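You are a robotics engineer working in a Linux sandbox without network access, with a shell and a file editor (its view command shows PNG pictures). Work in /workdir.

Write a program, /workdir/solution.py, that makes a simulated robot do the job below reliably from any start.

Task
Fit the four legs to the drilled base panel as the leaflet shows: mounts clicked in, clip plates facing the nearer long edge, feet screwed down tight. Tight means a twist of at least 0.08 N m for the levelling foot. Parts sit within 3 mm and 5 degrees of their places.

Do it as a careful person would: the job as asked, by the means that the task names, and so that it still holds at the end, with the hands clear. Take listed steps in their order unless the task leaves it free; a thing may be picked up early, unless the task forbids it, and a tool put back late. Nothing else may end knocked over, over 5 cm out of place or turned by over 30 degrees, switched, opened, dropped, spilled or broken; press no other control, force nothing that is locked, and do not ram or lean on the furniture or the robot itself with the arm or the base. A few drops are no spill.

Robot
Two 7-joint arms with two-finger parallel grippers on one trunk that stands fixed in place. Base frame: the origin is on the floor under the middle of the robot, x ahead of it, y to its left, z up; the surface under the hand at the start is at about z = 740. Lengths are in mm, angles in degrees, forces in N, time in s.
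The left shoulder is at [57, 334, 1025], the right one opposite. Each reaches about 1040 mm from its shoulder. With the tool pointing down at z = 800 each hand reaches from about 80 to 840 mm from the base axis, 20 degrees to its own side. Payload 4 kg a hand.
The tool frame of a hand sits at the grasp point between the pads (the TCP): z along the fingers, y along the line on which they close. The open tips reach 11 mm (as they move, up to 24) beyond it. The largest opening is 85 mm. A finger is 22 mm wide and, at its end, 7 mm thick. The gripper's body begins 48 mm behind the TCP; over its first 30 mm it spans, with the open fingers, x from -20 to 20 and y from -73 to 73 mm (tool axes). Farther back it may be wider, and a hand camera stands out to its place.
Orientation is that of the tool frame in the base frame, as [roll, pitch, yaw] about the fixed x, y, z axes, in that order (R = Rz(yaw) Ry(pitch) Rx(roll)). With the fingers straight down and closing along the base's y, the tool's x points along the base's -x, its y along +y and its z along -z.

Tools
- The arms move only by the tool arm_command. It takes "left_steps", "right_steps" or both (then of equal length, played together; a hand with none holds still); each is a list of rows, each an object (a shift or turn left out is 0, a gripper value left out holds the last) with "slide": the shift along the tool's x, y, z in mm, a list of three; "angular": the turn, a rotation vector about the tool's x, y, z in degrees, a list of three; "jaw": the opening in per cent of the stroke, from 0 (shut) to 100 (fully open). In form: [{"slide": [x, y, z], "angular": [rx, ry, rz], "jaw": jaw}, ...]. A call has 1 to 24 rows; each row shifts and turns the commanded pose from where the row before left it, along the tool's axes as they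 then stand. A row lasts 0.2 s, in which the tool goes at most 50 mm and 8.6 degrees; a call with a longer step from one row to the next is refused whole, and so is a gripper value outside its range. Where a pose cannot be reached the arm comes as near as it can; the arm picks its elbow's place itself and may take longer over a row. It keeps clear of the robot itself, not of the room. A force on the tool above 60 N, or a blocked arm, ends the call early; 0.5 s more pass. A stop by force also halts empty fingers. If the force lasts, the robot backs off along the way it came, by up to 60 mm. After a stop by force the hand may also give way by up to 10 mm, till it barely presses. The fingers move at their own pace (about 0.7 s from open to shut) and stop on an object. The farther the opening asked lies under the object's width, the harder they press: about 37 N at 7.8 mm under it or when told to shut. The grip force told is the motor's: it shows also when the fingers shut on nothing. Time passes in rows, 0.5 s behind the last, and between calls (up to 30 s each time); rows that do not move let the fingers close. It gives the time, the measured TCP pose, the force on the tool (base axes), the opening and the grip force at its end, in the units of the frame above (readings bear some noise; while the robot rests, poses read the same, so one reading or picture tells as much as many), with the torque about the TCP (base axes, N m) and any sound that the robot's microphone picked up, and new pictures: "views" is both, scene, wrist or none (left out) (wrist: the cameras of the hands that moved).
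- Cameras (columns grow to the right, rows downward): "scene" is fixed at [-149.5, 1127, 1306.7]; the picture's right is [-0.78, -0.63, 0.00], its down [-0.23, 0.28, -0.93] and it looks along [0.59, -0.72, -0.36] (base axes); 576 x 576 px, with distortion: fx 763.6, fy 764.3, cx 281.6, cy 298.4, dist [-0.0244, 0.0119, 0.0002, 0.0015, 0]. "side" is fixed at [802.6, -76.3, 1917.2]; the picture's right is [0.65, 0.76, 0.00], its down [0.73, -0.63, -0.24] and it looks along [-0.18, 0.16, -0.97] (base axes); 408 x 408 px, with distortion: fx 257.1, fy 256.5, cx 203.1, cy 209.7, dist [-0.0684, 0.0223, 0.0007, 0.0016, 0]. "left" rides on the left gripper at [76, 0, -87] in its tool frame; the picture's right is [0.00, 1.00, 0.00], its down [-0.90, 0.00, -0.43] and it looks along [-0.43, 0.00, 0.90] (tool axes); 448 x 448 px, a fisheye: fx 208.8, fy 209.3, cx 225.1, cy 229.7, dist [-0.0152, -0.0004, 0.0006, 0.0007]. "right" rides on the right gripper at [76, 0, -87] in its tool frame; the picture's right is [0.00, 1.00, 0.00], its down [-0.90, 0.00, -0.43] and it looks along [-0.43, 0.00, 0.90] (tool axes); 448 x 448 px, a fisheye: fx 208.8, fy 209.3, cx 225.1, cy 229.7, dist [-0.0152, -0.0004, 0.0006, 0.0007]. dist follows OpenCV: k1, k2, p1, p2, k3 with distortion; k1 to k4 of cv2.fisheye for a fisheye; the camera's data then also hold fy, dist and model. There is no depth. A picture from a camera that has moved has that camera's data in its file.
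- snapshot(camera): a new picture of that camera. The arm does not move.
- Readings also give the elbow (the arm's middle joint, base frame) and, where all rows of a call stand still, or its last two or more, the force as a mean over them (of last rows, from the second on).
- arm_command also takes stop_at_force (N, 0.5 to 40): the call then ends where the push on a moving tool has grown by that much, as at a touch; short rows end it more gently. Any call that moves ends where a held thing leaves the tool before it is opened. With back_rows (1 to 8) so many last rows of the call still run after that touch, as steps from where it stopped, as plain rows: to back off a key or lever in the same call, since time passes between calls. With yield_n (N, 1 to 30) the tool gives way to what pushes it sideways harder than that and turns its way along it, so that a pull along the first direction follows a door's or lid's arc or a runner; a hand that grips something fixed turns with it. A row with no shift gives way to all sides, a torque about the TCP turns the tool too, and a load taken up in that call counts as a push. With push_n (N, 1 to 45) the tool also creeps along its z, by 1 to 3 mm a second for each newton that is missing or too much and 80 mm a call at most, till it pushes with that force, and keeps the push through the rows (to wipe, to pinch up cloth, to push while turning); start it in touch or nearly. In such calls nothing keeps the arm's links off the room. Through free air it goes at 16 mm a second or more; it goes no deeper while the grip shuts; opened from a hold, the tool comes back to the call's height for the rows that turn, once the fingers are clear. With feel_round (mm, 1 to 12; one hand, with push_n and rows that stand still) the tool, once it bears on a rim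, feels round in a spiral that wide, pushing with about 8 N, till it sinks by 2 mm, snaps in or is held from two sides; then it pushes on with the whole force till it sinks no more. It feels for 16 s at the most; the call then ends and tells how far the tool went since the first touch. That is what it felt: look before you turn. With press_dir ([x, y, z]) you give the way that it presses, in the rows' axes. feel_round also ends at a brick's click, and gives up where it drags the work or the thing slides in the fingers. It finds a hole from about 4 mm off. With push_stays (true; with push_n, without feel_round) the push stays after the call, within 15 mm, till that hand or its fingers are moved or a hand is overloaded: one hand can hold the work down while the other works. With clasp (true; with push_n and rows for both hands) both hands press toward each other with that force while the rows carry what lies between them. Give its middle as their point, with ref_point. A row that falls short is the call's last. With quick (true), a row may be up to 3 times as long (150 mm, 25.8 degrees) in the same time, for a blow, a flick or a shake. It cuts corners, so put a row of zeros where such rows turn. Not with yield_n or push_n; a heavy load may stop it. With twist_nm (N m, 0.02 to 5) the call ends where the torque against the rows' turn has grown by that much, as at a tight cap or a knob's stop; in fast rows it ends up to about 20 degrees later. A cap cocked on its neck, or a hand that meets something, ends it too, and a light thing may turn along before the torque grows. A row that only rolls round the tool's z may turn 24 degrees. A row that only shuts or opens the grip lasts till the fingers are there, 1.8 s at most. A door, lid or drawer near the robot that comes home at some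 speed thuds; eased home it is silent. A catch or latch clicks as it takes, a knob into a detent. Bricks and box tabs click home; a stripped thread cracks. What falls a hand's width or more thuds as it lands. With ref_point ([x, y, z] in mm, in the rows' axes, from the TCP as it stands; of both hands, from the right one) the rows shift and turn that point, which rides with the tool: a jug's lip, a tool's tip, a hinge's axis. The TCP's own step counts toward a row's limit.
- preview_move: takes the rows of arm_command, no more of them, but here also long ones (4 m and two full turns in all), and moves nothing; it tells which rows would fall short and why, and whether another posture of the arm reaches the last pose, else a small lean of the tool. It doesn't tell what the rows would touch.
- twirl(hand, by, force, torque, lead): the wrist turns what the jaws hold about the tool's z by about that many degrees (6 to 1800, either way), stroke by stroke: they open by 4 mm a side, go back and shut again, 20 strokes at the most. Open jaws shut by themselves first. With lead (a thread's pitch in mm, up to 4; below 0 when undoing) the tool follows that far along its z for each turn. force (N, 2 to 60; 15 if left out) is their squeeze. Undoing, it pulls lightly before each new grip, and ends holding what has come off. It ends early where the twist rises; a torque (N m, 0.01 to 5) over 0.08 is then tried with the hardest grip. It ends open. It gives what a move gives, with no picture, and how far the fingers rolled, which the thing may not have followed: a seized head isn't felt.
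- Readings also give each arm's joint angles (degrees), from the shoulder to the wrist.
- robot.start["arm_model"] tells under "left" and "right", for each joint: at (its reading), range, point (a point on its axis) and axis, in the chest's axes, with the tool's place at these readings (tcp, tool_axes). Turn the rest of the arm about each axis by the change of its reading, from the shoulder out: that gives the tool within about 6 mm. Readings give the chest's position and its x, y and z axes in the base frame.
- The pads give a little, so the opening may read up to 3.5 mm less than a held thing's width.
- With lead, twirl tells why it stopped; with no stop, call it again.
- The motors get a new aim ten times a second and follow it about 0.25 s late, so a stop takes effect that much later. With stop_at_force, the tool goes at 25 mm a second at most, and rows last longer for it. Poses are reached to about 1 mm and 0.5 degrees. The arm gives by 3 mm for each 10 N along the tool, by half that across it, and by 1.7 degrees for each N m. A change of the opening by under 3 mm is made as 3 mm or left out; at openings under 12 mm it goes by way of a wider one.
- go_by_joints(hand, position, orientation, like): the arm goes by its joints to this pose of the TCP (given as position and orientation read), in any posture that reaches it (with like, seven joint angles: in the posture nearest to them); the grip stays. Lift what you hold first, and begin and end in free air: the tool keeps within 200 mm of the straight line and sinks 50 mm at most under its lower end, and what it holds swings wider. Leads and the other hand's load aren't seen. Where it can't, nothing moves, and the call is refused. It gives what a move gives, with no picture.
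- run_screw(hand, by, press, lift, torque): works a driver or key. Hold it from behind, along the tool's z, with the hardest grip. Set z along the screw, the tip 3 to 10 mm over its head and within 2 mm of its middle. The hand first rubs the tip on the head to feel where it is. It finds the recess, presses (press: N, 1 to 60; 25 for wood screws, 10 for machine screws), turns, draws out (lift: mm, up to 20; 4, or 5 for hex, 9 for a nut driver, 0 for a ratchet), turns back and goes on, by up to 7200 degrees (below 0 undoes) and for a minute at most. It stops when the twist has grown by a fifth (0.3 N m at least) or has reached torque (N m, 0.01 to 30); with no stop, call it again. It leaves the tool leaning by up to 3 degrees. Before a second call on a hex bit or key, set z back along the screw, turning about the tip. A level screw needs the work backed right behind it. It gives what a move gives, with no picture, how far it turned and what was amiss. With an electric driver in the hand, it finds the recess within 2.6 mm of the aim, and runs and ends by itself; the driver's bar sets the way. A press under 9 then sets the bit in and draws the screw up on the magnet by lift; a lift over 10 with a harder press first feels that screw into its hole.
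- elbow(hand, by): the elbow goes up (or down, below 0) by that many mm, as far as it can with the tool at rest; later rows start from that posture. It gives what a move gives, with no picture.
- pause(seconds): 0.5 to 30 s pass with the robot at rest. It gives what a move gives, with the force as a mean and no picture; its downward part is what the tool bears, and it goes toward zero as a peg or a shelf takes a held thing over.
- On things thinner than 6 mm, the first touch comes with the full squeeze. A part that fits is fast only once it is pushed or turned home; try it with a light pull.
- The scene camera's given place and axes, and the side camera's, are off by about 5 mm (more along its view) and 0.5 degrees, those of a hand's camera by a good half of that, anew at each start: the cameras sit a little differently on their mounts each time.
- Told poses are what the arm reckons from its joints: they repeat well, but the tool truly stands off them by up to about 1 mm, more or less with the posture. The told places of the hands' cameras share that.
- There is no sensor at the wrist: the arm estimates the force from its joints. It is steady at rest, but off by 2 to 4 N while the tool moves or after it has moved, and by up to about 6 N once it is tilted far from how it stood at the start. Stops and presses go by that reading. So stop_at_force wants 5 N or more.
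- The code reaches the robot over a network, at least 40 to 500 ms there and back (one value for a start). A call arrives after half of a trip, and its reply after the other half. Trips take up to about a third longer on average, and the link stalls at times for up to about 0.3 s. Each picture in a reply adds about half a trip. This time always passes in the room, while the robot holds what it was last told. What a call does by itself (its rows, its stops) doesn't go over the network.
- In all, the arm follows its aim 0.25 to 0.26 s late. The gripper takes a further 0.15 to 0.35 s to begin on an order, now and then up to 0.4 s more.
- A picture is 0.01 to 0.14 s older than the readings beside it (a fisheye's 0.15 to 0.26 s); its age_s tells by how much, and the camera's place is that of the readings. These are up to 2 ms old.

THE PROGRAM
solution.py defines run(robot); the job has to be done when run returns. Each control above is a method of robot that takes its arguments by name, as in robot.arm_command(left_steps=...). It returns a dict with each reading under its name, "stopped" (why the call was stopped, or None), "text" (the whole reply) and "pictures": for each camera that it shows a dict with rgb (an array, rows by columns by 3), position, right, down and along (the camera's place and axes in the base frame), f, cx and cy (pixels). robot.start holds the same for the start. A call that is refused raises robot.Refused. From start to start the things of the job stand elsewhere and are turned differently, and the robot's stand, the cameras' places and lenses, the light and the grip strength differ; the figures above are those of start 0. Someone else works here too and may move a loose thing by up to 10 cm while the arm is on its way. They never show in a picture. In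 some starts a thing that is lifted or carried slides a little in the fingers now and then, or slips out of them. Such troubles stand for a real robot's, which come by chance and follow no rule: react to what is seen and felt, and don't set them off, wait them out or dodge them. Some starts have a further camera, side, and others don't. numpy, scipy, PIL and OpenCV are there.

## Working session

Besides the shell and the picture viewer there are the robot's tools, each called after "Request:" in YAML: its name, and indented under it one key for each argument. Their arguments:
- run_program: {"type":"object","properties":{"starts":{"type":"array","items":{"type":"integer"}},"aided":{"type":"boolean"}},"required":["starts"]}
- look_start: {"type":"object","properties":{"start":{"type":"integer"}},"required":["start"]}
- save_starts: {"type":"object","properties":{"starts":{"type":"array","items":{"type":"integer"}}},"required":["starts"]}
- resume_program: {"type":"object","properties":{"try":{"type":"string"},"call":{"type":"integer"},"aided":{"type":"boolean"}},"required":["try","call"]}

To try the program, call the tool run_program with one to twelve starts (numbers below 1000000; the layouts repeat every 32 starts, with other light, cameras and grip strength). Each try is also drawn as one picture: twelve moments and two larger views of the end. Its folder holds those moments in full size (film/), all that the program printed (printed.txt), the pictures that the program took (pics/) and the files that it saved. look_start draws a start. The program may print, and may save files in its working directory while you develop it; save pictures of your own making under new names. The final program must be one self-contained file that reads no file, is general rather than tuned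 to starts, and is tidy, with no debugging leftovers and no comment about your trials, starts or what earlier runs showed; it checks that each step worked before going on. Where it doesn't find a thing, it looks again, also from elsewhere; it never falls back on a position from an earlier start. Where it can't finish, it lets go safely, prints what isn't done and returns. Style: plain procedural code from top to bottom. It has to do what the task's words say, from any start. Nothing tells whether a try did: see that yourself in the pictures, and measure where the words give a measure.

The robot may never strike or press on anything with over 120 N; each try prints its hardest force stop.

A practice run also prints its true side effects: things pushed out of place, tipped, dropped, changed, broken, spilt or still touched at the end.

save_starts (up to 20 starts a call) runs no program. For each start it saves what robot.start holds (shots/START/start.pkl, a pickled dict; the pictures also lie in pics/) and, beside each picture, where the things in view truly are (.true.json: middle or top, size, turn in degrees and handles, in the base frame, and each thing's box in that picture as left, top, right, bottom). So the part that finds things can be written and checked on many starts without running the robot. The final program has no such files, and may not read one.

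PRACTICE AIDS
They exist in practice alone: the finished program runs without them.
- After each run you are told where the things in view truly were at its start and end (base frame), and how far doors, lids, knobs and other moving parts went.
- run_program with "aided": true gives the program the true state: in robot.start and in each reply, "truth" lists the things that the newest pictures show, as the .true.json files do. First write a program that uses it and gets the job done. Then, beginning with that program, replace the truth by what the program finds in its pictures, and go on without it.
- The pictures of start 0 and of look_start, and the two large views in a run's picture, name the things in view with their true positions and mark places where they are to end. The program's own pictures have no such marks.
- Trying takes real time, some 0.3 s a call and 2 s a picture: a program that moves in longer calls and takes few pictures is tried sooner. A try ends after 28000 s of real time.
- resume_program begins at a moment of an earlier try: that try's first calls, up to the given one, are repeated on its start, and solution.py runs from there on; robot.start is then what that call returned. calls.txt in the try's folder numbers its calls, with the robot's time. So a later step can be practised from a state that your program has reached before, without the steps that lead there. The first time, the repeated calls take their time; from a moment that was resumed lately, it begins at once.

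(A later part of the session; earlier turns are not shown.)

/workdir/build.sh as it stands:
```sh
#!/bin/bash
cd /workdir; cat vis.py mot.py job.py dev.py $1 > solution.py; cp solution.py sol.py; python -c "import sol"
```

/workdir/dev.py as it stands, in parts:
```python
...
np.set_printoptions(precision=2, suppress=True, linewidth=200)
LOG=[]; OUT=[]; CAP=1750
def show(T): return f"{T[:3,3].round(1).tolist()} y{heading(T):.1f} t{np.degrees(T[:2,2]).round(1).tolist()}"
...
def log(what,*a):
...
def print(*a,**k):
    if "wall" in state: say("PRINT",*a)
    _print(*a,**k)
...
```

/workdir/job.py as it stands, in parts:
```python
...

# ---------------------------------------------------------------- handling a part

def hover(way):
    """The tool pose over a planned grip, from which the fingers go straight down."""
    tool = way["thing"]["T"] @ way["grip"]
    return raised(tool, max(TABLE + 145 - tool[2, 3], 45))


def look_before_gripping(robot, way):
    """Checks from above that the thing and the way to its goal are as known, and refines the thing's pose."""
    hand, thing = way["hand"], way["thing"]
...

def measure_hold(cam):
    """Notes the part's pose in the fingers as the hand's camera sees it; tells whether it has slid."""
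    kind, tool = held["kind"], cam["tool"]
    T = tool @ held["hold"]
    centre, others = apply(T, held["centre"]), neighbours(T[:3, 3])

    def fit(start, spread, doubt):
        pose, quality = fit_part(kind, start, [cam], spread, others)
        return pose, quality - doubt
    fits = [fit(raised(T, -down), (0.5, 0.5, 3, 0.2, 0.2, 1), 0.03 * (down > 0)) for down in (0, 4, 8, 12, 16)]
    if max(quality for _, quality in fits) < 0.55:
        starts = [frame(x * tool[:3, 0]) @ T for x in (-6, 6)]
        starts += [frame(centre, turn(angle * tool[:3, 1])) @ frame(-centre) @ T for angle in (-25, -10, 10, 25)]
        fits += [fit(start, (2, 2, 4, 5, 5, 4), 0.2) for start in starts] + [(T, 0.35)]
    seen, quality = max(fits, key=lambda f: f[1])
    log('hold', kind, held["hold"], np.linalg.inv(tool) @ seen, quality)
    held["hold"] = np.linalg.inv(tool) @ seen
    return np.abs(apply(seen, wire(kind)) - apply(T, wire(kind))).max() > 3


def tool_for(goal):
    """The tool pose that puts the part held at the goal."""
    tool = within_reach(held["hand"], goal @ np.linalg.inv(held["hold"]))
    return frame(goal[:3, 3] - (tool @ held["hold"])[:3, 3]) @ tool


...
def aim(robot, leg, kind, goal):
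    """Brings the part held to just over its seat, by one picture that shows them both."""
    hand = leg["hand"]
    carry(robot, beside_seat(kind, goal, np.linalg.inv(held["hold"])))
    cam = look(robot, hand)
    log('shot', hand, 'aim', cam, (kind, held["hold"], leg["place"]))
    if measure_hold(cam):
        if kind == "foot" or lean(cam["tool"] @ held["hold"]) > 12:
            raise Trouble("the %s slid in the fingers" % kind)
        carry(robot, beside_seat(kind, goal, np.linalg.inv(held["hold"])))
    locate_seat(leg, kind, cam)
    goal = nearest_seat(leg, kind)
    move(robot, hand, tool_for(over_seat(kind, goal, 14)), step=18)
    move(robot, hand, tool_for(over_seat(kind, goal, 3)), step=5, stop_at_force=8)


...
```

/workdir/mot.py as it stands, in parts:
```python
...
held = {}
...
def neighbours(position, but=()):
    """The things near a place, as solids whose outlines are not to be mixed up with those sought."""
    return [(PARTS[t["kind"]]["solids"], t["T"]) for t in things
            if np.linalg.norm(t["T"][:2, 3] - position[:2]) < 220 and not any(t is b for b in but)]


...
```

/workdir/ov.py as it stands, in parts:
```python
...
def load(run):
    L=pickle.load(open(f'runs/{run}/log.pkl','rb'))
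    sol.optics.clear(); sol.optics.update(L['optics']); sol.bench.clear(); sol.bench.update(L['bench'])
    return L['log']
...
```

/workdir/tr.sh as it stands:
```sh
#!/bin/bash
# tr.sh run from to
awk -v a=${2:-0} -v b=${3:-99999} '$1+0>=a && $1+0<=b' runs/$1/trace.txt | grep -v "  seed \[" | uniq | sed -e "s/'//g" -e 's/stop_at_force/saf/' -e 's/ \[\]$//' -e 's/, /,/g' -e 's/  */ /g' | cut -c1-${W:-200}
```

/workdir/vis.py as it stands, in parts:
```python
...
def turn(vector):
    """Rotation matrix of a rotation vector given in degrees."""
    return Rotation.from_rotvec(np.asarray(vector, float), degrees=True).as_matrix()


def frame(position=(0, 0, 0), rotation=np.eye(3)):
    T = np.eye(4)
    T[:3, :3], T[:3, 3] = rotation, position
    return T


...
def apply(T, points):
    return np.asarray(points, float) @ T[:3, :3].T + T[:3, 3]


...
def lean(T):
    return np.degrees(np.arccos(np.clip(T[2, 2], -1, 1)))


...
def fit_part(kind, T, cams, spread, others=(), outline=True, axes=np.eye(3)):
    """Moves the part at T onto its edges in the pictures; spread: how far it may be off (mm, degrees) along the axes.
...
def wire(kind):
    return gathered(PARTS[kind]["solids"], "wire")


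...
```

```bash
cd /workdir && t=$(grep "#40 aim" runs/014_start17/trace.txt | awk '{print int($1)}'); W=200 ./tr.sh 014_start17 $((t-22)) $((t+50)); cat > t56.py <<'E'
import pickle,numpy as np,sys
D=pickle.load(open('hf.pkl','rb'))
def ev(pen):
    print(pen)
    for k in('mount','tube','clip','foot'):
        o=[]
        for name,sel in(('none',lambda d,t,p:not any(p) and np.abs(d).max()<2.2 and t<2),('down',lambda d,t,p:p[1] and not p[0]),('xz',lambda d,t,p:p[0]),('rot',lambda d,t,p:p[2]),('real',lambda d,t,p:not any(p) and not(np.abs(d).max()<2.2 and t<2))):
            E=[]
            for kind,s,i,d,t,p,r in D:
                if kind==k and sel(d,t,p):
                    b=r[np.argmax(r[:,1]-np.array(pen)[r[:,0].astype(int)])]; E.append(b)
            if not E: continue
            E=np.array(E); lat=np.hypot(E[:,2],E[:,3]); bad=(lat>1.6)|(E[:,5]>3)
            o.append(f"{name} {len(E)}: bad {bad.sum()} (unflagged {(bad&(E[:,6]<=3)).sum()}) flag {(E[:,6]>3).sum()} max {lat.max():.1f}")
        print('  ',k,' | '.join(o))
for p in eval(sys.argv[1]): ev(p)
E
python t56.py "[(0,.03,9,9),(0,.03,.06,.1),(0,.04,.1,.15),(0,.06,.12,.2)]"
```

```text
 36.7 calibrated left [-2.96 1.05 3.46 -0.2 0.08 -0.29] [605.16 74.78 756.23 -0.03] [222.25 215. 203.75] 0.11286848314861823
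(0, 0.03, 9, 9)
   mount none 52: bad 1 (unflagged 1) flag 0 max 1.7 | down 14: bad 1 (unflagged 0) flag 14 max 1.8 | xz 19: bad 5 (unflagged 1) flag 12 max 4.4 | rot 19: bad 19 (unflagged 17) flag 2 max 2.9 | real 2: bad 0 (unflagged 0) flag 2 max 0.4
   tube none 53: bad 0 (unflagged 0) flag 0 max 1.5 | down 20: bad 0 (unflagged 0) flag 19 max 1.4 | xz 14: bad 10 (unflagged 3) flag 9 max 5.7 | rot 19: bad 19 (unflagged 11) flag 8 max 12.3 | real 1: bad 0 (unflagged 0) flag 1 max 1.2
   clip none 45: bad 0 (unflagged 0) flag 0 max 1.0 | down 16: bad 0 (unflagged 0) flag 15 max 1.4 | xz 17: bad 7 (unflagged 5) flag 8 max 4.0 | rot 12: bad 12 (unflagged 8) flag 4 max 2.1 | real 1: bad 0 (unflagged 0) flag 0 max 0.5
   foot none 36: bad 1 (unflagged 1) flag 0 max 1.7 | down 12: bad 0 (unflagged 0) flag 9 max 1.1 | xz 12: bad 8 (unflagged 4) flag 7 max 6.0 | rot 12: bad 12 (unflagged 5) flag 7 max 3.6 | real 3: bad 3 (unflagged 3) flag 0 max 3.5
(0, 0.03, 0.06, 0.1)
   mount none 52: bad 2 (unflagged 2) flag 0 max 2.2 | down 14: bad 1 (unflagged 0) flag 14 max 1.8 | xz 19: bad 4 (unflagged 0) flag 14 max 2.5 | rot 19: bad 3 (unflagged 0) flag 19 max 2.8 | real 2: bad 0 (unflagged 0) flag 2 max 0.4
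   tube none 53: bad 4 (unflagged 3) flag 1 max 2.9 | down 20: bad 1 (unflagged 0) flag 19 max 2.0 | xz 14: bad 6 (unflagged 1) flag 10 max 2.9 | rot 19: bad 11 (unflagged 0) flag 19 max 5.3 | real 1: bad 1 (unflagged 0) flag 1 max 1.8
   clip none 45: bad 6 (unflagged 5) flag 1 max 1.2 | down 16: bad 2 (unflagged 0) flag 16 max 3.0 | xz 17: bad 5 (unflagged 2) flag 11 max 2.1 | rot 12: bad 5 (unflagged 0) flag 12 max 1.0 | real 1: bad 0 (unflagged 0) flag 0 max 0.5
   foot none 36: bad 1 (unflagged 1) flag 0 max 1.7 | down 12: bad 0 (unflagged 0) flag 9 max 1.1 | xz 12: bad 5 (unflagged 1) flag 10 max 3.5 | rot 12: bad 3 (unflagged 0) flag 12 max 2.5 | real 3: bad 1 (unflagged 0) flag 2 max 4.1
(0, 0.04, 0.1, 0.15)
   mount none 52: bad 2 (unflagged 2) flag 0 max 2.2 | down 14: bad 1 (unflagged 0) flag 14 max 1.8 | xz 19: bad 4 (unflagged 0) flag 13 max 4.4 | rot 19: bad 3 (unflagged 0) flag 19 max 2.8 | real 2: bad 0 (unflagged 0) flag 2 max 0.4
   tube none 53: bad 1 (unflagged 0) flag 1 max 2.9 | down 20: bad 0 (unflagged 0) flag 19 max 1.4 | xz 14: bad 8 (unflagged 2) flag 10 max 3.0 | rot 19: bad 11 (unflagged 0) flag 19 max 5.3 | real 1: bad 1 (unflagged 0) flag 1 max 1.8
   clip none 45: bad 1 (unflagged 1) flag 0 max 1.0 | down 16: bad 0 (unflagged 0) flag 16 max 1.4 | xz 17: bad 4 (unflagged 3) flag 10 max 2.1 | rot 12: bad 5 (unflagged 0) flag 12 max 1.0 | real 1: bad 0 (unflagged 0) flag 0 max 0.5
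   foot none 36: bad 1 (unflagged 1) flag 0 max 1.7 | down 12: bad 0 (unflagged 0) flag 9 max 1.1 | xz 12: bad 5 (unflagged 1) flag 10 max 3.5 | rot 12: bad 3 (unflagged 0) flag 12 max 2.5 | real 3: bad 2 (unflagged 1) flag 2 max 4.1
(0, 0.06, 0.12, 0.2)
   mount none 52: bad 2 (unflagged 2) flag 0 max 2.2 | down 14: bad 1 (unflagged 0) flag 14 max 1.8 | xz 19: bad 4 (unflagged 0) flag 13 max 4.4 | rot 19: bad 4 (unflagged 2) flag 17 max 2.3 | real 2: bad 0 (unflagged 0) flag 2 max 0.4
   tube none 53: bad 0 (unflagged 0) flag 0 max 1.5 | down 20: bad 0 (unflagged 0) flag 19 max 1.4 | xz 14: bad 8 (unflagged 2) flag 10 max 3.0 | rot 19: bad 11 (unflagged 0) flag 19 max 5.3 | real 1: bad 1 (unflagged 0) flag 1 max 1.8
   clip none 45: bad 1 (unflagged 1) flag 0 max 1.0 | down 16: bad 0 (unflagged 0) flag 15 max 1.4 | xz 17: bad 6 (unflagged 5) flag 8 max 3.9 | rot 12: bad 6 (unflagged 2) flag 10 max 1.2 | real 1: bad 0 (unflagged 0) flag 0 max 0.5
   foot none 36: bad 1 (unflagged 1) flag 0 max 1.7 | down 12: bad 0 (unflagged 0) flag 9 max 1.1 | xz 12: bad 6 (unflagged 2) flag 9 max 3.5 | rot 12: bad 3 (unflagged 1) flag 11 max 3.2 | real 3: bad 2 (unflagged 1) flag 2 max 4.1
```

```bash
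cd /workdir && python - <<'E'
def rep(s,a,b):
    assert s.count(a)==1,(s.count(a),a)
    return s.replace(a,b)
j=open('job.py').read()
a=j.index('def measure_hold'); b=j.index('def tool_for')
j=j[:a]+'''def measure_hold(cam):
    """Notes the part's pose in the fingers as the hand's camera sees it; tells whether it has slid."""
    kind, tool = held["kind"], cam["tool"]
    T, axes = tool @ held["hold"], tool[:3, :3]
    centre, others = apply(T, held["centre"]), neighbours(T[:3, 3])
    seen, best = T, 0.3
    for doubt, slides, spread in SLIDES:
        for x, z, pitch in slides:
            start = frame(centre + axes @ (x, 0, z), turn(pitch * axes[:, 1])) @ frame(-centre) @ T
            pose, quality = fit_part(kind, start, [cam], spread, others, axes=axes)
            if quality - doubt > best:
                seen, best = pose, quality - doubt
    log('hold', kind, held["hold"], np.linalg.inv(tool) @ seen, best)
    held["hold"] = np.linalg.inv(tool) @ seen
    return np.abs(apply(seen, wire(kind)) - apply(T, wire(kind))).max() > 3


'''+j[b:]
j=rep(j,'''# ---------------------------------------------------------------- handling a part
''','''# ---------------------------------------------------------------- handling a part

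# How a part may sit in the fingers: as gripped, slid down, slid aside or tipped. Each with how much better it has to
# fit the picture, with where to start looking (x, z and pitch in the tool's axes), and with the spread of the fit.
SLIDES = [(0, [(0, 0, 0)], (0.5, 0.5, 1.5, 0.2, 0.2, 1)),
          (0.05, [(0, z, 0) for z in (4, 8, 12, 16)], (0.5, 0.5, 3, 0.2, 0.2, 1)),
          (0.11, [(-6, 0, 0), (-3, 3, 0), (3, 3, 0), (6, 6, 0), (0, 10, 0)], (3, 0.5, 3, 0.2, 0.2, 1)),
          (0.15, [(0, 2, pitch) for pitch in (-22, -10, 10, 22)], (2, 0.5, 2, 0.2, 6, 1))]

''')
j=rep(j,'''lean(cam["tool"] @ held["hold"]) > 12:''','''lean(cam["tool"] @ held["hold"]) > 8:''')
open('job.py','w').write(j)
d=open('dev.py').read()
d=rep(d,'CAP=1750','CAP=2300')
open('dev.py','w').write(d)
E
./build.sh; OMP_NUM_THREADS=1 python t31.py 3 2>&1 | tail -3
```

```text
3 n16 | 9 11 9 12 | 10 S 9 9 9 | 13 17 10 13 | 8 8 8 S 8 402s cpu26
```

Request:
run_program:
  starts: [17,34,35,36,37,38,39,40,41,45]
  aided: true

```text
start 17: the program ran to its end; ended at 1168 s after 517 calls; force stops 0; side effects: none; picture: runs/021_start17/film.png
truly, at the start (base frame, mm): leg tube middle [686.0, 321.0, 782.0], turned -65.0 degrees; kickboard clip middle [475.0, 520.0, 748.0], turned -118.0 degrees; leg tube middle [557.0, -218.0, 782.0], turned -180.0 degrees; kickboard clip middle [497.0, -356.0, 748.0], turned -180.0 degrees; leg tube middle [747.0, 463.0, 782.0], turned 29.0 degrees; kickboard clip middle [649.0, 500.0, 748.0], turned -14.0 degrees; leg tube middle [847.0, -136.0, 782.0], turned 160.0 degrees; kickboard clip middle [578.0, -284.0, 748.0], turned 89.0 degrees; leg mount middle [460.0, 346.0, 757.0], turned -68.0 degrees; levelling foot middle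 [672.0, 420.0, 755.0], turned 96.0 degrees; leg mount middle [459.0, -224.0, 757.0], turned 109.0 degrees; levelling foot middle [765.0, -403.0, 755.0], turned -76.0 degrees; leg mount middle [578.0, 386.0, 757.0], turned -96.0 degrees; levelling foot middle [821.0, 548.0, 755.0], turned -46.0 degrees; leg mount middle [575.0, -379.0, 757.0], turned -175.0 degrees; levelling foot middle [786.0, -237.0, 755.0], turned -161.0 degrees
truly, at the end (base frame, mm): leg tube middle [517.0, 230.0, 804.0], turned 180.0 degrees; kickboard clip middle [475.0, 520.0, 748.0], turned -118.0 degrees; leg tube middle [517.0, -80.0, 804.0], turned -89.0 degrees; kickboard clip middle [497.0, -356.0, 748.0], turned -180.0 degrees; leg tube middle [693.0, 230.0, 804.0], turned -91.0 degrees; kickboard clip middle [649.0, 500.0, 748.0], turned -14.0 degrees; leg tube middle [694.0, -79.0, 824.0], turned 88.0 degrees; kickboard clip middle [578.0, -284.0, 748.0], turned 89.0 degrees; leg mount middle [693.0, 230.0, 764.0], turned 90.0 degrees; levelling foot middle [672.0, 420.0, 755.0], turned 96.0 degrees; leg mount middle [693.0, -80.0, 764.0], turned 90.0 degrees; levelling foot middle [765.0, -403.0, 755.0], turned -76.0 degrees; leg mount middle [517.0, 230.0, 764.0], turned -90.0 degrees; levelling foot middle [821.0, 548.0, 755.0], turned -46.0 degrees; leg mount middle [517.0, -80.0, 764.0], turned -90.0 degrees; levelling foot middle [786.0, -237.0, 755.0], turned -161.0 degrees
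far right leg, tube: things are not where they were
far right leg, tube: no tube was found that can be gripped
far right leg, tube: no tube was found that can be gripped
far right leg, tube: no tube was found that can be gripped
far right leg, tube: no tube was found that can be gripped
far right leg, tube: no tube was found that can be gripped
far right leg, tube: no tube was found that can be gripped
far right leg, tube: no tube was found that can be gripped
far right leg, tube: no tube was found that can be gripped
far right leg, tube: no tube was found that can be gripped
far right leg, tube: no tube was found that can be gripped
Not done: tube of the far right leg, clip of the far right leg, clip of the near right leg, clip of the far left leg, clip of the near left leg, foot of the near left leg, foot of the far left leg, foot of the near right leg, foot of the far right leg

start 34: the program ran to its end; ended at 1444 s after 474 calls; force stops 0; side effects: none; picture: runs/021_start34/film.png
truly, at the start (base frame, mm): leg tube middle [660.0, 507.0, 782.0], turned 149.0 degrees; kickboard clip middle [456.0, 440.0, 748.0], turned -111.0 degrees; leg tube middle [782.0, -408.0, 782.0], turned 125.0 degrees; kickboard clip middle [472.0, -388.0, 748.0], turned -100.0 degrees; leg tube middle [644.0, 279.0, 782.0], turned 101.0 degrees; kickboard clip middle [576.0, 410.0, 748.0], turned 50.0 degrees; leg tube middle [790.0, -269.0, 782.0], turned 169.0 degrees; kickboard clip middle [573.0, -362.0, 748.0], turned 88.0 degrees; leg mount middle [469.0, 337.0, 757.0], turned 177.0 degrees; levelling foot middle [797.0, 553.0, 755.0], turned -71.0 degrees; leg mount middle [467.0, -262.0, 757.0], turned -39.0 degrees; levelling foot middle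 [513.0, -473.0, 755.0], turned 150.0 degrees; leg mount middle [577.0, 311.0, 757.0], turned -94.0 degrees; levelling foot middle [710.0, 418.0, 755.0], turned -122.0 degrees; leg mount middle [571.0, -249.0, 757.0], turned -65.0 degrees; levelling foot middle [691.0, -246.0, 755.0], turned 17.0 degrees
truly, at the end (base frame, mm): leg tube middle [518.0, 180.0, 804.0], turned -2.0 degrees; kickboard clip middle [700.0, 180.0, 789.0], turned 90.0 degrees; leg tube middle [518.0, -130.0, 804.0], turned -91.0 degrees; kickboard clip middle [511.0, -130.0, 789.0], turned -89.0 degrees; leg tube middle [694.0, 180.0, 804.0], turned -2.0 degrees; kickboard clip middle [512.0, 180.0, 789.0], turned -90.0 degrees; leg tube middle [694.0, -130.0, 804.0], turned 178.0 degrees; kickboard clip middle [700.0, -130.0, 789.0], turned 90.0 degrees; leg mount middle [694.0, 180.0, 764.0], turned -90.0 degrees; levelling foot middle [694.0, 180.0, 845.0], turned 17.0 degrees; leg mount middle [694.0, -130.0, 764.0], turned -90.0 degrees; levelling foot middle [518.0, -130.0, 845.0], turned 106.0 degrees; leg mount middle [518.0, 180.0, 764.0], turned 90.0 degrees; levelling foot middle [518.0, 180.0, 845.0], turned -48.0 degrees; leg mount middle [518.0, -130.0, 764.0], turned -90.0 degrees; levelling foot middle [694.0, -130.0, 845.0], turned -136.0 degrees
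far left leg, clip: the part slipped out of the fingers
far right leg, foot: the fingers did not close on the foot
All four legs are fitted.

start 35: the program ran to its end; ended at 1375 s after 439 calls; force stops 0; side effects: none; picture: runs/021_start35/film.png
truly, at the start (base frame, mm): leg tube middle [834.0, 494.0, 782.0], turned -35.0 degrees; kickboard clip middle [466.0, 400.0, 748.0], turned -29.0 degrees; leg tube middle [460.0, -483.0, 782.0], turned 37.0 degrees; kickboard clip middle [428.0, -374.0, 748.0], turned -98.0 degrees; leg tube middle [699.0, 340.0, 782.0], turned 173.0 degrees; kickboard clip middle [587.0, 439.0, 748.0], turned 87.0 degrees; leg tube middle [503.0, -371.0, 782.0], turned 124.0 degrees; kickboard clip middle [745.0, -252.0, 748.0], turned -62.0 degrees; leg mount middle [448.0, 281.0, 757.0], turned 8.0 degrees; levelling foot middle [715.0, 527.0, 755.0], turned -60.0 degrees; leg mount middle [546.0, -278.0, 757.0], turned -92.0 degrees; levelling foot middle [638.0, -346.0, 755.0], turned -15.0 degrees; leg mount middle [556.0, 303.0, 757.0], turned 123.0 degrees; levelling foot middle [605.0, 524.0, 755.0], turned -65.0 degrees; leg mount middle [638.0, -246.0, 757.0], turned -17.0 degrees; levelling foot middle [921.0, -277.0, 755.0], turned -23.0 degrees
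truly, at the end (base frame, mm): leg tube middle [693.0, 180.0, 804.0], turned -92.0 degrees; kickboard clip middle [700.0, 180.0, 789.0], turned 91.0 degrees; leg tube middle [693.0, -130.0, 804.0], turned 88.0 degrees; kickboard clip middle [700.0, -130.0, 789.0], turned 92.0 degrees; leg tube middle [518.0, 180.0, 804.0], turned 88.0 degrees; kickboard clip middle [511.0, 180.0, 789.0], turned -88.0 degrees; leg tube middle [517.0, -130.0, 804.0], turned -92.0 degrees; kickboard clip middle [511.0, -130.0, 789.0], turned -90.0 degrees; leg mount middle [694.0, 180.0, 764.0], turned 90.0 degrees; levelling foot middle [693.0, 180.0, 845.0], turned 46.0 degrees; leg mount middle [517.0, -130.0, 764.0], turned 90.0 degrees; levelling foot middle [517.0, -130.0, 845.0], turned -58.0 degrees; leg mount middle [518.0, 180.0, 764.0], turned -90.0 degrees; levelling foot middle [518.0, 180.0, 845.0], turned -8.0 degrees; leg mount middle [693.0, -130.0, 764.0], turned -90.0 degrees; levelling foot middle [693.0, -130.0, 845.0], turned -176.0 degrees
far left leg, mount: the fingers did not close on the mount
All four legs are fitted.

start 36: the program ran to its end; ended at 1259 s after 419 calls; force stops 0; side effects: none; picture: runs/021_start36/film.png
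truly, at the start (base frame, mm): leg tube middle [531.0, 563.0, 782.0], turned 72.0 degrees; kickboard clip middle [494.0, 460.0, 748.0], turned -121.0 degrees; leg tube middle [552.0, -448.0, 782.0], turned 165.0 degrees; kickboard clip middle [494.0, -351.0, 748.0], turned 16.0 degrees; leg tube middle [796.0, 531.0, 782.0], turned -52.0 degrees; kickboard clip middle [597.0, 463.0, 748.0], turned 70.0 degrees; leg tube middle [654.0, -359.0, 782.0], turned -27.0 degrees; kickboard clip middle [574.0, -349.0, 748.0], turned 109.0 degrees; leg mount middle [491.0, 351.0, 757.0], turned -87.0 degrees; levelling foot middle [623.0, 370.0, 755.0], turned -117.0 degrees; leg mount middle [470.0, -246.0, 757.0], turned -115.0 degrees; levelling foot middle [768.0, -235.0, 755.0], turned 33.0 degrees; leg mount middle [733.0, 407.0, 757.0], turned -173.0 degrees; levelling foot middle [646.0, 557.0, 755.0], turned -30.0 degrees; leg mount middle [567.0, -199.0, 757.0], turned -120.0 degrees; levelling foot middle [681.0, -270.0, 755.0], turned 167.0 degrees
truly, at the end (base frame, mm): leg tube middle [517.0, 230.0, 804.0], turned -92.0 degrees; kickboard clip middle [511.0, 230.0, 789.0], turned -89.0 degrees; leg tube middle [518.0, -80.0, 804.0], turned -91.0 degrees; kickboard clip middle [511.0, -80.0, 789.0], turned -90.0 degrees; leg tube middle [693.0, 230.0, 804.0], turned -92.0 degrees; kickboard clip middle [699.0, 230.0, 789.0], turned 90.0 degrees; leg tube middle [694.0, -80.0, 804.0], turned -1.0 degrees; kickboard clip middle [700.0, -79.0, 789.0], turned 93.0 degrees; leg mount middle [693.0, 230.0, 764.0], turned 90.0 degrees; levelling foot middle [517.0, 230.0, 845.0], turned -60.0 degrees; leg mount middle [694.0, -80.0, 764.0], turned -90.0 degrees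; levelling foot middle [694.0, -80.0, 845.0], turned -74.0 degrees; leg mount middle [517.0, 230.0, 764.0], turned -90.0 degrees; levelling foot middle [693.0, 230.0, 845.0], turned 42.0 degrees; leg mount middle [518.0, -80.0, 764.0], turned 90.0 degrees; levelling foot middle [518.0, -80.0, 845.0], turned 106.0 degrees
near right leg, clip: the fingers did not close on the clip
All four legs are fitted.

start 37: the program ran to its end; ended at 1354 s after 427 calls; force stops 0; side effects: none; picture: runs/021_start37/film.png
truly, at the start (base frame, mm): leg tube middle [783.0, 265.0, 782.0], turned 46.0 degrees; kickboard clip middle [517.0, 443.0, 748.0], turned -22.0 degrees; leg tube middle [850.0, -373.0, 782.0], turned -71.0 degrees; kickboard clip middle [497.0, -421.0, 748.0], turned 82.0 degrees; leg tube middle [930.0, 338.0, 782.0], turned -73.0 degrees; kickboard clip middle [643.0, 351.0, 748.0], turned -73.0 degrees; leg tube middle [687.0, -282.0, 782.0], turned 152.0 degrees; kickboard clip middle [619.0, -440.0, 748.0], turned 106.0 degrees; leg mount middle [504.0, 280.0, 757.0], turned -94.0 degrees; levelling foot middle [694.0, 479.0, 755.0], turned -62.0 degrees; leg mount middle [523.0, -310.0, 757.0], turned -60.0 degrees; levelling foot middle [775.0, -305.0, 755.0], turned 7.0 degrees; leg mount middle [607.0, 258.0, 757.0], turned -81.0 degrees; levelling foot middle [850.0, 432.0, 755.0], turned 26.0 degrees; leg mount middle [617.0, -301.0, 757.0], turned -84.0 degrees; levelling foot middle [716.0, -399.0, 755.0], turned 171.0 degrees
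truly, at the end (base frame, mm): leg tube middle [567.0, 130.0, 804.0], turned -92.0 degrees; kickboard clip middle [750.0, 130.0, 789.0], turned 88.0 degrees; leg tube middle [743.0, -180.0, 804.0], turned -2.0 degrees; kickboard clip middle [750.0, -180.0, 789.0], turned 90.0 degrees; leg tube middle [743.0, 130.0, 804.0], turned -91.0 degrees; kickboard clip middle [561.0, 130.0, 789.0], turned -90.0 degrees; leg tube middle [567.0, -180.0, 804.0], turned -92.0 degrees; kickboard clip middle [561.0, -180.0, 789.0], turned -91.0 degrees; leg mount middle [743.0, 130.0, 764.0], turned -90.0 degrees; levelling foot middle [567.0, 130.0, 845.0], turned -1.0 degrees; leg mount middle [567.0, -180.0, 764.0], turned -90.0 degrees; levelling foot middle [743.0, -180.0, 845.0], turned -52.0 degrees; leg mount middle [567.0, 130.0, 764.0], turned 90.0 degrees; levelling foot middle [743.0, 130.0, 845.0], turned 160.0 degrees; leg mount middle [743.0, -180.0, 764.0], turned -90.0 degrees; levelling foot middle [567.0, -180.0, 845.0], turned 95.0 degrees
All four legs are fitted.

start 38: the program ran to its end; ended at 1401 s after 457 calls; force stops 0; side effects: none; picture: runs/021_start38/film.png
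truly, at the start (base frame, mm): leg tube middle [644.0, 441.0, 782.0], turned 77.0 degrees; kickboard clip middle [479.0, 456.0, 748.0], turned 23.0 degrees; leg tube middle [539.0, -227.0, 782.0], turned -166.0 degrees; kickboard clip middle [466.0, -434.0, 748.0], turned -121.0 degrees; leg tube middle [774.0, 326.0, 782.0], turned 9.0 degrees; kickboard clip middle [695.0, 341.0, 748.0], turned 121.0 degrees; leg tube middle [650.0, -296.0, 782.0], turned 18.0 degrees; kickboard clip middle [543.0, -304.0, 748.0], turned 99.0 degrees; leg mount middle [468.0, 349.0, 757.0], turned -100.0 degrees; levelling foot middle [761.0, 451.0, 755.0], turned -87.0 degrees; leg mount middle [454.0, -294.0, 757.0], turned 106.0 degrees; levelling foot middle [679.0, -405.0, 755.0], turned -176.0 degrees; leg mount middle [571.0, 331.0, 757.0], turned 14.0 degrees; levelling foot middle [624.0, 525.0, 755.0], turned -30.0 degrees; leg mount middle [900.0, -439.0, 757.0], turned 1.0 degrees; levelling foot middle [828.0, -298.0, 755.0], turned 84.0 degrees
truly, at the end (base frame, mm): leg tube middle [517.0, 180.0, 804.0], turned -2.0 degrees; kickboard clip middle [511.0, 179.0, 789.0], turned -88.0 degrees; leg tube middle [517.0, -130.0, 804.0], turned -2.0 degrees; kickboard clip middle [511.0, -131.0, 789.0], turned -87.0 degrees; leg tube middle [693.0, 180.0, 804.0], turned -92.0 degrees; kickboard clip middle [700.0, 180.0, 789.0], turned 92.0 degrees; leg tube middle [693.0, -130.0, 804.0], turned 88.0 degrees; kickboard clip middle [700.0, -131.0, 789.0], turned 87.0 degrees; leg mount middle [693.0, 180.0, 764.0], turned -90.0 degrees; levelling foot middle [693.0, 180.0, 845.0], turned 6.0 degrees; leg mount middle [693.0, -130.0, 764.0], turned 90.0 degrees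; levelling foot middle [517.0, -130.0, 845.0], turned 124.0 degrees; leg mount middle [517.0, 180.0, 764.0], turned 90.0 degrees; levelling foot middle [517.0, 180.0, 845.0], turned 24.0 degrees; leg mount middle [517.0, -130.0, 764.0], turned -90.0 degrees; levelling foot middle [693.0, -130.0, 845.0], turned -98.0 degrees
far right leg, clip: the fingers did not close on the clip
All four legs are fitted.

start 39: the program ran to its end; ended at 1407 s after 480 calls; force stops 0; side effects: none; picture: runs/021_start39/film.png
truly, at the start (base frame, mm): leg tube middle [633.0, 390.0, 782.0], turned 129.0 degrees; kickboard clip middle [478.0, 312.0, 748.0], turned -73.0 degrees; leg tube middle [685.0, -404.0, 782.0], turned -39.0 degrees; kickboard clip middle [499.0, -428.0, 748.0], turned -95.0 degrees; leg tube middle [891.0, 345.0, 782.0], turned 172.0 degrees; kickboard clip middle [590.0, 295.0, 748.0], turned 89.0 degrees; leg tube middle [713.0, -328.0, 782.0], turned 34.0 degrees; kickboard clip middle [577.0, -446.0, 748.0], turned 10.0 degrees; leg mount middle [513.0, 206.0, 757.0], turned -51.0 degrees; levelling foot middle [894.0, 247.0, 755.0], turned 174.0 degrees; leg mount middle [447.0, -343.0, 757.0], turned -167.0 degrees; levelling foot middle [483.0, -569.0, 755.0], turned -180.0 degrees; leg mount middle [720.0, 383.0, 757.0], turned -127.0 degrees; levelling foot middle [768.0, 204.0, 755.0], turned 63.0 degrees; leg mount middle [563.0, -347.0, 757.0], turned 86.0 degrees; levelling foot middle [711.0, -501.0, 755.0], turned -135.0 degrees
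truly, at the end (base frame, mm): leg tube middle [517.0, 80.0, 804.0], turned -2.0 degrees; kickboard clip middle [511.0, 79.0, 789.0], turned -89.0 degrees; leg tube middle [693.0, -231.0, 804.0], turned -2.0 degrees; kickboard clip middle [511.0, -231.0, 789.0], turned -90.0 degrees; leg tube middle [693.0, 79.0, 804.0], turned 88.0 degrees; kickboard clip middle [700.0, 80.0, 789.0], turned 92.0 degrees; leg tube middle [517.0, -230.0, 804.0], turned 88.0 degrees; kickboard clip middle [699.0, -231.0, 789.0], turned 90.0 degrees; leg mount middle [517.0, 80.0, 764.0], turned -90.0 degrees; levelling foot middle [693.0, 79.0, 845.0], turned -41.0 degrees; leg mount middle [517.0, -230.0, 764.0], turned 90.0 degrees; levelling foot middle [517.0, -230.0, 845.0], turned 131.0 degrees; leg mount middle [693.0, 79.0, 764.0], turned -90.0 degrees; levelling foot middle [517.0, 80.0, 845.0], turned -127.0 degrees; leg mount middle [693.0, -231.0, 764.0], turned 90.0 degrees; levelling foot middle [693.0, -231.0, 845.0], turned 105.0 degrees
far right leg, mount: the fingers did not close on the mount
near left leg, foot: the part slipped out of the fingers
All four legs are fitted.

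start 40: the program ran to its end; ended at 1244 s after 404 calls; force stops 0; side effects: none; picture: runs/021_start40/film.png
truly, at the start (base frame, mm): leg tube middle [732.0, 411.0, 782.0], turned -144.0 degrees; kickboard clip middle [466.0, 472.0, 748.0], turned 71.0 degrees; leg tube middle [738.0, -171.0, 782.0], turned 68.0 degrees; kickboard clip middle [499.0, -368.0, 748.0], turned -82.0 degrees; leg tube middle [560.0, 355.0, 782.0], turned -14.0 degrees; kickboard clip middle [574.0, 480.0, 748.0], turned -129.0 degrees; leg tube middle [714.0, -310.0, 782.0], turned -8.0 degrees; kickboard clip middle [657.0, -199.0, 748.0], turned -34.0 degrees; leg mount middle [464.0, 353.0, 757.0], turned 139.0 degrees; levelling foot middle [734.0, 577.0, 755.0], turned -92.0 degrees; leg mount middle [463.0, -194.0, 757.0], turned -83.0 degrees; levelling foot middle [810.0, -253.0, 755.0], turned 145.0 degrees; leg mount middle [606.0, 595.0, 757.0], turned 157.0 degrees; levelling foot middle [637.0, 372.0, 755.0], turned 28.0 degrees; leg mount middle [559.0, -205.0, 757.0], turned -104.0 degrees; levelling foot middle [601.0, -380.0, 755.0], turned 159.0 degrees
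truly, at the end (base frame, mm): leg tube middle [693.0, 230.0, 804.0], turned 178.0 degrees; kickboard clip middle [700.0, 230.0, 789.0], turned 90.0 degrees; leg tube middle [693.0, -80.0, 804.0], turned 88.0 degrees; kickboard clip middle [511.0, -81.0, 789.0], turned -88.0 degrees; leg tube middle [517.0, 230.0, 804.0], turned 178.0 degrees; kickboard clip middle [511.0, 230.0, 789.0], turned -90.0 degrees; leg tube middle [517.0, -80.0, 804.0], turned 88.0 degrees; kickboard clip middle [700.0, -80.0, 789.0], turned 90.0 degrees; leg mount middle [517.0, 230.0, 764.0], turned -90.0 degrees; levelling foot middle [693.0, 230.0, 845.0], turned 23.0 degrees; leg mount middle [517.0, -80.0, 764.0], turned -90.0 degrees; levelling foot middle [693.0, -80.0, 845.0], turned 23.0 degrees; leg mount middle [693.0, 230.0, 764.0], turned 90.0 degrees; levelling foot middle [517.0, 230.0, 845.0], turned 147.0 degrees; leg mount middle [693.0, -80.0, 764.0], turned -90.0 degrees; levelling foot middle [517.0, -80.0, 845.0], turned 110.0 degrees
All four legs are fitted.

start 41: the program ran to its end; ended at 1387 s after 441 calls; force stops 0; side effects: none; picture: runs/021_start41/film.png
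truly, at the start (base frame, mm): leg tube middle [682.0, 357.0, 782.0], turned -87.0 degrees; kickboard clip middle [491.0, 446.0, 748.0], turned 72.0 degrees; leg tube middle [439.0, -498.0, 782.0], turned -14.0 degrees; kickboard clip middle [502.0, -400.0, 748.0], turned -96.0 degrees; leg tube middle [705.0, 274.0, 782.0], turned 34.0 degrees; kickboard clip middle [574.0, 419.0, 748.0], turned 86.0 degrees; leg tube middle [734.0, -388.0, 782.0], turned 71.0 degrees; kickboard clip middle [612.0, -376.0, 748.0], turned 100.0 degrees; leg mount middle [451.0, 312.0, 757.0], turned -83.0 degrees; levelling foot middle [785.0, 489.0, 755.0], turned -170.0 degrees; leg mount middle [463.0, -289.0, 757.0], turned -85.0 degrees; levelling foot middle [597.0, -290.0, 755.0], turned 105.0 degrees; leg mount middle [598.0, 321.0, 757.0], turned -171.0 degrees; levelling foot middle [830.0, 367.0, 755.0], turned 91.0 degrees; leg mount middle [640.0, -464.0, 757.0], turned 133.0 degrees; levelling foot middle [524.0, -485.0, 755.0], turned -97.0 degrees
truly, at the end (base frame, mm): leg tube middle [694.0, 180.0, 804.0], turned 179.0 degrees; kickboard clip middle [700.0, 180.0, 789.0], turned 91.0 degrees; leg tube middle [518.0, -130.0, 804.0], turned 88.0 degrees; kickboard clip middle [512.0, -130.0, 789.0], turned -92.0 degrees; leg tube middle [518.0, 180.0, 804.0], turned 88.0 degrees; kickboard clip middle [511.0, 180.0, 789.0], turned -91.0 degrees; leg tube middle [694.0, -130.0, 804.0], turned 88.0 degrees; kickboard clip middle [700.0, -130.0, 789.0], turned 90.0 degrees; leg mount middle [694.0, 180.0, 764.0], turned 90.0 degrees; levelling foot middle [518.0, 180.0, 845.0], turned -137.0 degrees; leg mount middle [694.0, -130.0, 764.0], turned -90.0 degrees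; levelling foot middle [694.0, -130.0, 845.0], turned -37.0 degrees; leg mount middle [518.0, 180.0, 764.0], turned -90.0 degrees; levelling foot middle [694.0, 180.0, 845.0], turned -153.0 degrees; leg mount middle [518.0, -130.0, 764.0], turned 90.0 degrees; levelling foot middle [518.0, -130.0, 845.0], turned -140.0 degrees
All four legs are fitted.

start 45: the program ran to its end; ended at 1363 s after 407 calls; force stops 0; side effects: none; picture: runs/021_start45/film.png
truly, at the start (base frame, mm): leg tube middle [458.0, 626.0, 782.0], turned 171.0 degrees; kickboard clip middle [482.0, 552.0, 748.0], turned -91.0 degrees; leg tube middle [468.0, -339.0, 782.0], turned 115.0 degrees; kickboard clip middle [484.0, -260.0, 748.0], turned -72.0 degrees; leg tube middle [584.0, 397.0, 782.0], turned -165.0 degrees; kickboard clip middle [571.0, 485.0, 748.0], turned 84.0 degrees; leg tube middle [664.0, -334.0, 782.0], turned -116.0 degrees; kickboard clip middle [630.0, -271.0, 748.0], turned 90.0 degrees; leg mount middle [485.0, 435.0, 757.0], turned 46.0 degrees; levelling foot middle [663.0, 395.0, 755.0], turned -111.0 degrees; leg mount middle [476.0, -169.0, 757.0], turned 22.0 degrees; levelling foot middle [722.0, -157.0, 755.0], turned -156.0 degrees; leg mount middle [775.0, 520.0, 757.0], turned -123.0 degrees; levelling foot middle [761.0, 417.0, 755.0], turned -148.0 degrees; leg mount middle [590.0, -194.0, 757.0], turned 11.0 degrees; levelling foot middle [847.0, -184.0, 755.0], turned 132.0 degrees
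truly, at the end (base frame, mm): leg tube middle [517.0, 280.0, 804.0], turned -2.0 degrees; kickboard clip middle [511.0, 280.0, 789.0], turned -89.0 degrees; leg tube middle [518.0, -30.0, 804.0], turned -92.0 degrees; kickboard clip middle [512.0, -30.0, 789.0], turned -92.0 degrees; leg tube middle [693.0, 280.0, 804.0], turned 178.0 degrees; kickboard clip middle [699.0, 280.0, 789.0], turned 90.0 degrees; leg tube middle [694.0, -30.0, 804.0], turned -92.0 degrees; kickboard clip middle [700.0, -30.0, 789.0], turned 90.0 degrees; leg mount middle [693.0, 280.0, 764.0], turned 90.0 degrees; levelling foot middle [517.0, 280.0, 845.0], turned -129.0 degrees; leg mount middle [694.0, -30.0, 764.0], turned -90.0 degrees; levelling foot middle [518.0, -30.0, 845.0], turned -156.0 degrees; leg mount middle [517.0, 280.0, 764.0], turned -90.0 degrees; levelling foot middle [693.0, 280.0, 845.0], turned -77.0 degrees; leg mount middle [518.0, -30.0, 764.0], turned 90.0 degrees; levelling foot middle [694.0, -30.0, 845.0], turned -7.0 degrees
All four legs are fitted.
```

```bash
cd /workdir; grep -h "end wall" runs/021*/trace.txt; grep unwound runs/021*/trace.txt; t=$(grep "step tube far right 0" runs/021_start17/trace.txt | awk '{print int($1)}'); W=230 ./tr.sh 021_start17 $t $((t+260)) | head -70
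```

```text
1167.7 end wall 1433 joints [-58. -27. -82.  24. -47. -36. -87.] [104.  67. 114. 128.  56.  99. 168.]
1444.3 end wall 2103 joints [ -44.   12.  -65.   18.  -24.   20. -133.] [ 46.  69.  27. 107.  48.  88. 154.]
1375.3 end wall 2039 joints [ -51.   12.  -74.   26.  -24.    9. -152.] [ 69.  66.  38. 112.  55.  91. 148.]
1259.1 end wall 1925 joints [-46.  11. -65.  15. -39.  27. -98.] [ 45.  70.  60. 108.  53.  94. 157.]
1353.7 end wall 2041 joints [-31.  17. -48.  13. -29.   5. -98.] [ 45.  70.  34. 101.  36.  96. 166.]
1400.8 end wall 2119 joints [-47.  11. -56.  12. -39.   4. -97.] [ 59.  71.  45. 110.  37.  96. 165.]
1407.4 end wall 2112 joints [-47.  10. -54.  18. -20.  14. -95.] [ 61.  69.  28. 111.  40.  92. 154.]
1243.5 end wall 1938 joints [ -48.   10.  -66.   12.  -26.   27. -141.] [ 37.  71.  36. 108.  53.  95. 151.]
1386.7 end wall 2131 joints [ -41.   12.  -60.   36.  -30.   19. -110.] [ 46.  64.  33. 110.  45.  85. 151.]
1362.8 end wall 2037 joints [ -34.   10.  -56.   13.  -48.   21. -141.] [ 49.  71.  70. 108.  46.  99. 168.]
runs/021_start17/trace.txt:  17.4 unwound [-23.4, 15.8, 5.6, 98.8, -1.8, 65.8, 62.2] [414.6, 514.3, 989.6] None
 415.7 #38 check
 415.7 seen tube [0.0,-0.1,-1.4] y0.0 t[0.3,-0.2] 0.99
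 415.7 step tube far right 0
 415.7 plan direct inf
 415.7 plan staging 6.9 right tube [847.7,-135.0,740.2] y70.1 t[-0.1,-0.0] w 34 pitch 25 open 54 pick [ 845. -136. 817. -155. 11. -23. 0.] goal [ 574. 53. 833. -125. 21. -14. 0.] lean 0
 425.1 #39 pick tube [847.7,-135.0,740.2] y70.1 t[-0.1,-0.0] -> [847.4,-135.0,740.2] y115.2 t[-0.1,-0.0] 0.86
 432.5 r {saf: 12} [846.3,-136.2,817.2] [176.9,-26.5,70.0] F [-1.4,0.1,-0.6] gap 54.4 q4 13.1 q7 64.8
 434.5 carry 17 rows z [122,113,119,133,143,144,120,117,117]
 439.8 #40 stage
 439.8 hold tube [32.4,-3.4,-69.3] y-134.1 t[-25.5,2.7] -> [52.0,-3.4,-58.7] y-134.0 t[-37.8,2.3] 0.77
 444.2 r {saf: 6} [575.0,55.4,832.3] [176.6,-41.5,55.7] F [-1.0,-0.1,0.9] gap 33.9 q4 105.9 q7 31.5
 448.5 plan direct 9.7 right tube [574.9,55.3,756.3] y100.4 t[-0.0,-0.0] w 34 pitch 0 open 54 pick [575. 55. 832. -95. 0. -0. 0.] goal [ 693. -80. 837. -105. 0. 0. 0.] lean 0
 453.0 #41 pick tube [574.9,55.3,756.3] y100.4 t[-0.0,-0.0] -> [572.8,53.8,756.2] y101.8 t[0.0,0.0] 0.14
 453.0 PRINT far right leg,tube: things are not where they were
 453.0 step tube far right 1
 457.8 #42 check
 457.8 seen tube [0.0,-0.0,0.0] y-0.0 t[0.0,0.0] 0.0
 483.2 things 16 [(f,671,419),(f,821,547),(c,479,516),(c,650,505),(t,574,57,90),(f,786,-235),(f,765,-402),(c,571,-283),(c,496,-361)]
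 483.2 plan direct inf
 483.2 plan staging inf
 483.2 PRINT far right leg,tube: no tube was found that can be gripped
 483.2 step tube far right 2
 494.4 #49 check
 494.4 seen tube [0.0,-0.0,0.0] y-0.0 t[0.0,0.0] 0.0
 520.3 things 16 [(f,671,419),(f,821,547),(c,479,516),(c,650,505),(t,575,56,90),(f,765,-403),(f,787,-235),(c,497,-361),(c,571,-283)]
 520.3 plan direct inf
 520.3 plan staging inf
 520.3 PRINT far right leg,tube: no tube was found that can be gripped
 520.3 step tube far right 3
 532.3 #56 check
 532.3 seen tube [0.0,-0.0,0.0] y-0.0 t[0.0,0.0] 0.0
 558.5 things 16 [(f,671,419),(f,821,547),(c,479,516),(c,650,505),(t,574,57,90),(f,786,-236),(f,765,-402),(c,497,-361),(c,571,-283)]
 558.5 plan direct inf
 558.5 plan staging inf
 558.5 PRINT far right leg,tube: no tube was found that can be gripped
 558.5 step tube far right 4
 570.2 #63 check
 570.2 seen tube [0.0,-0.0,0.0] y-0.0 t[0.0,0.0] 0.0
 595.6 things 16 [(f,671,419),(f,821,547),(c,479,516),(c,650,505),(t,574,56,90),(f,786,-235),(f,765,-402),(c,571,-283),(c,496,-361)]
 595.6 plan direct inf
 595.6 plan staging inf
 595.6 PRINT far right leg,tube: no tube was found that can be gripped
 595.6 step tube far right 5
 606.9 #70 check
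 606.9 seen tube [0.0,-0.0,0.0] y-0.0 t[0.0,0.0] 0.0
 633.2 things 16 [(f,671,419),(f,821,547),(c,479,516),(c,650,505),(f,786,-236),(f,765,-403),(c,496,-361),(c,571,-283),(t,521,-11,95)]
 633.2 plan direct inf
 633.2 plan staging 18.6 left tube [521.7,-11.1,775.8] y102.0 t[34.7,45.3] w 34 pitch 52 open 54 pick [570. 49. 785. 234. -32. 29. 0.] goal [559. 96. 833. 177. -3. -52. -0.] lean 0
 649.3 #77 pick tube [521.7,-11.1,775.8] y102.0 t[34.7,45.3] -> [519.7,-13.6,775.8] y100.7 t[35.7,44.6] 0.6
 656.4 l {saf: 12} [568.8,45.9,785.1] [-174.0,42.7,54.8] F [-0.6,-1.6,-0.5] gap 54.4 q4 49.9 q7 -48.6
 658.4 carry 19 rows z [101,106,106,109,120,123,121]
 664.9 #78 stage
 664.9 hold tube [50.1,0.3,-59.5] y-134.9 t[-45.1,-0.2] -> [50.1,0.3,-59.5] y-134.9 t[-45.1,-0.2] 0.3
 668.0 l {saf: 6} [559.0,95.5,830.1] [-179.4,-52.0,-3.6] F [2.6,0.7,-0.9] gap 33.6 q4 127.9 q7 -2.4
```

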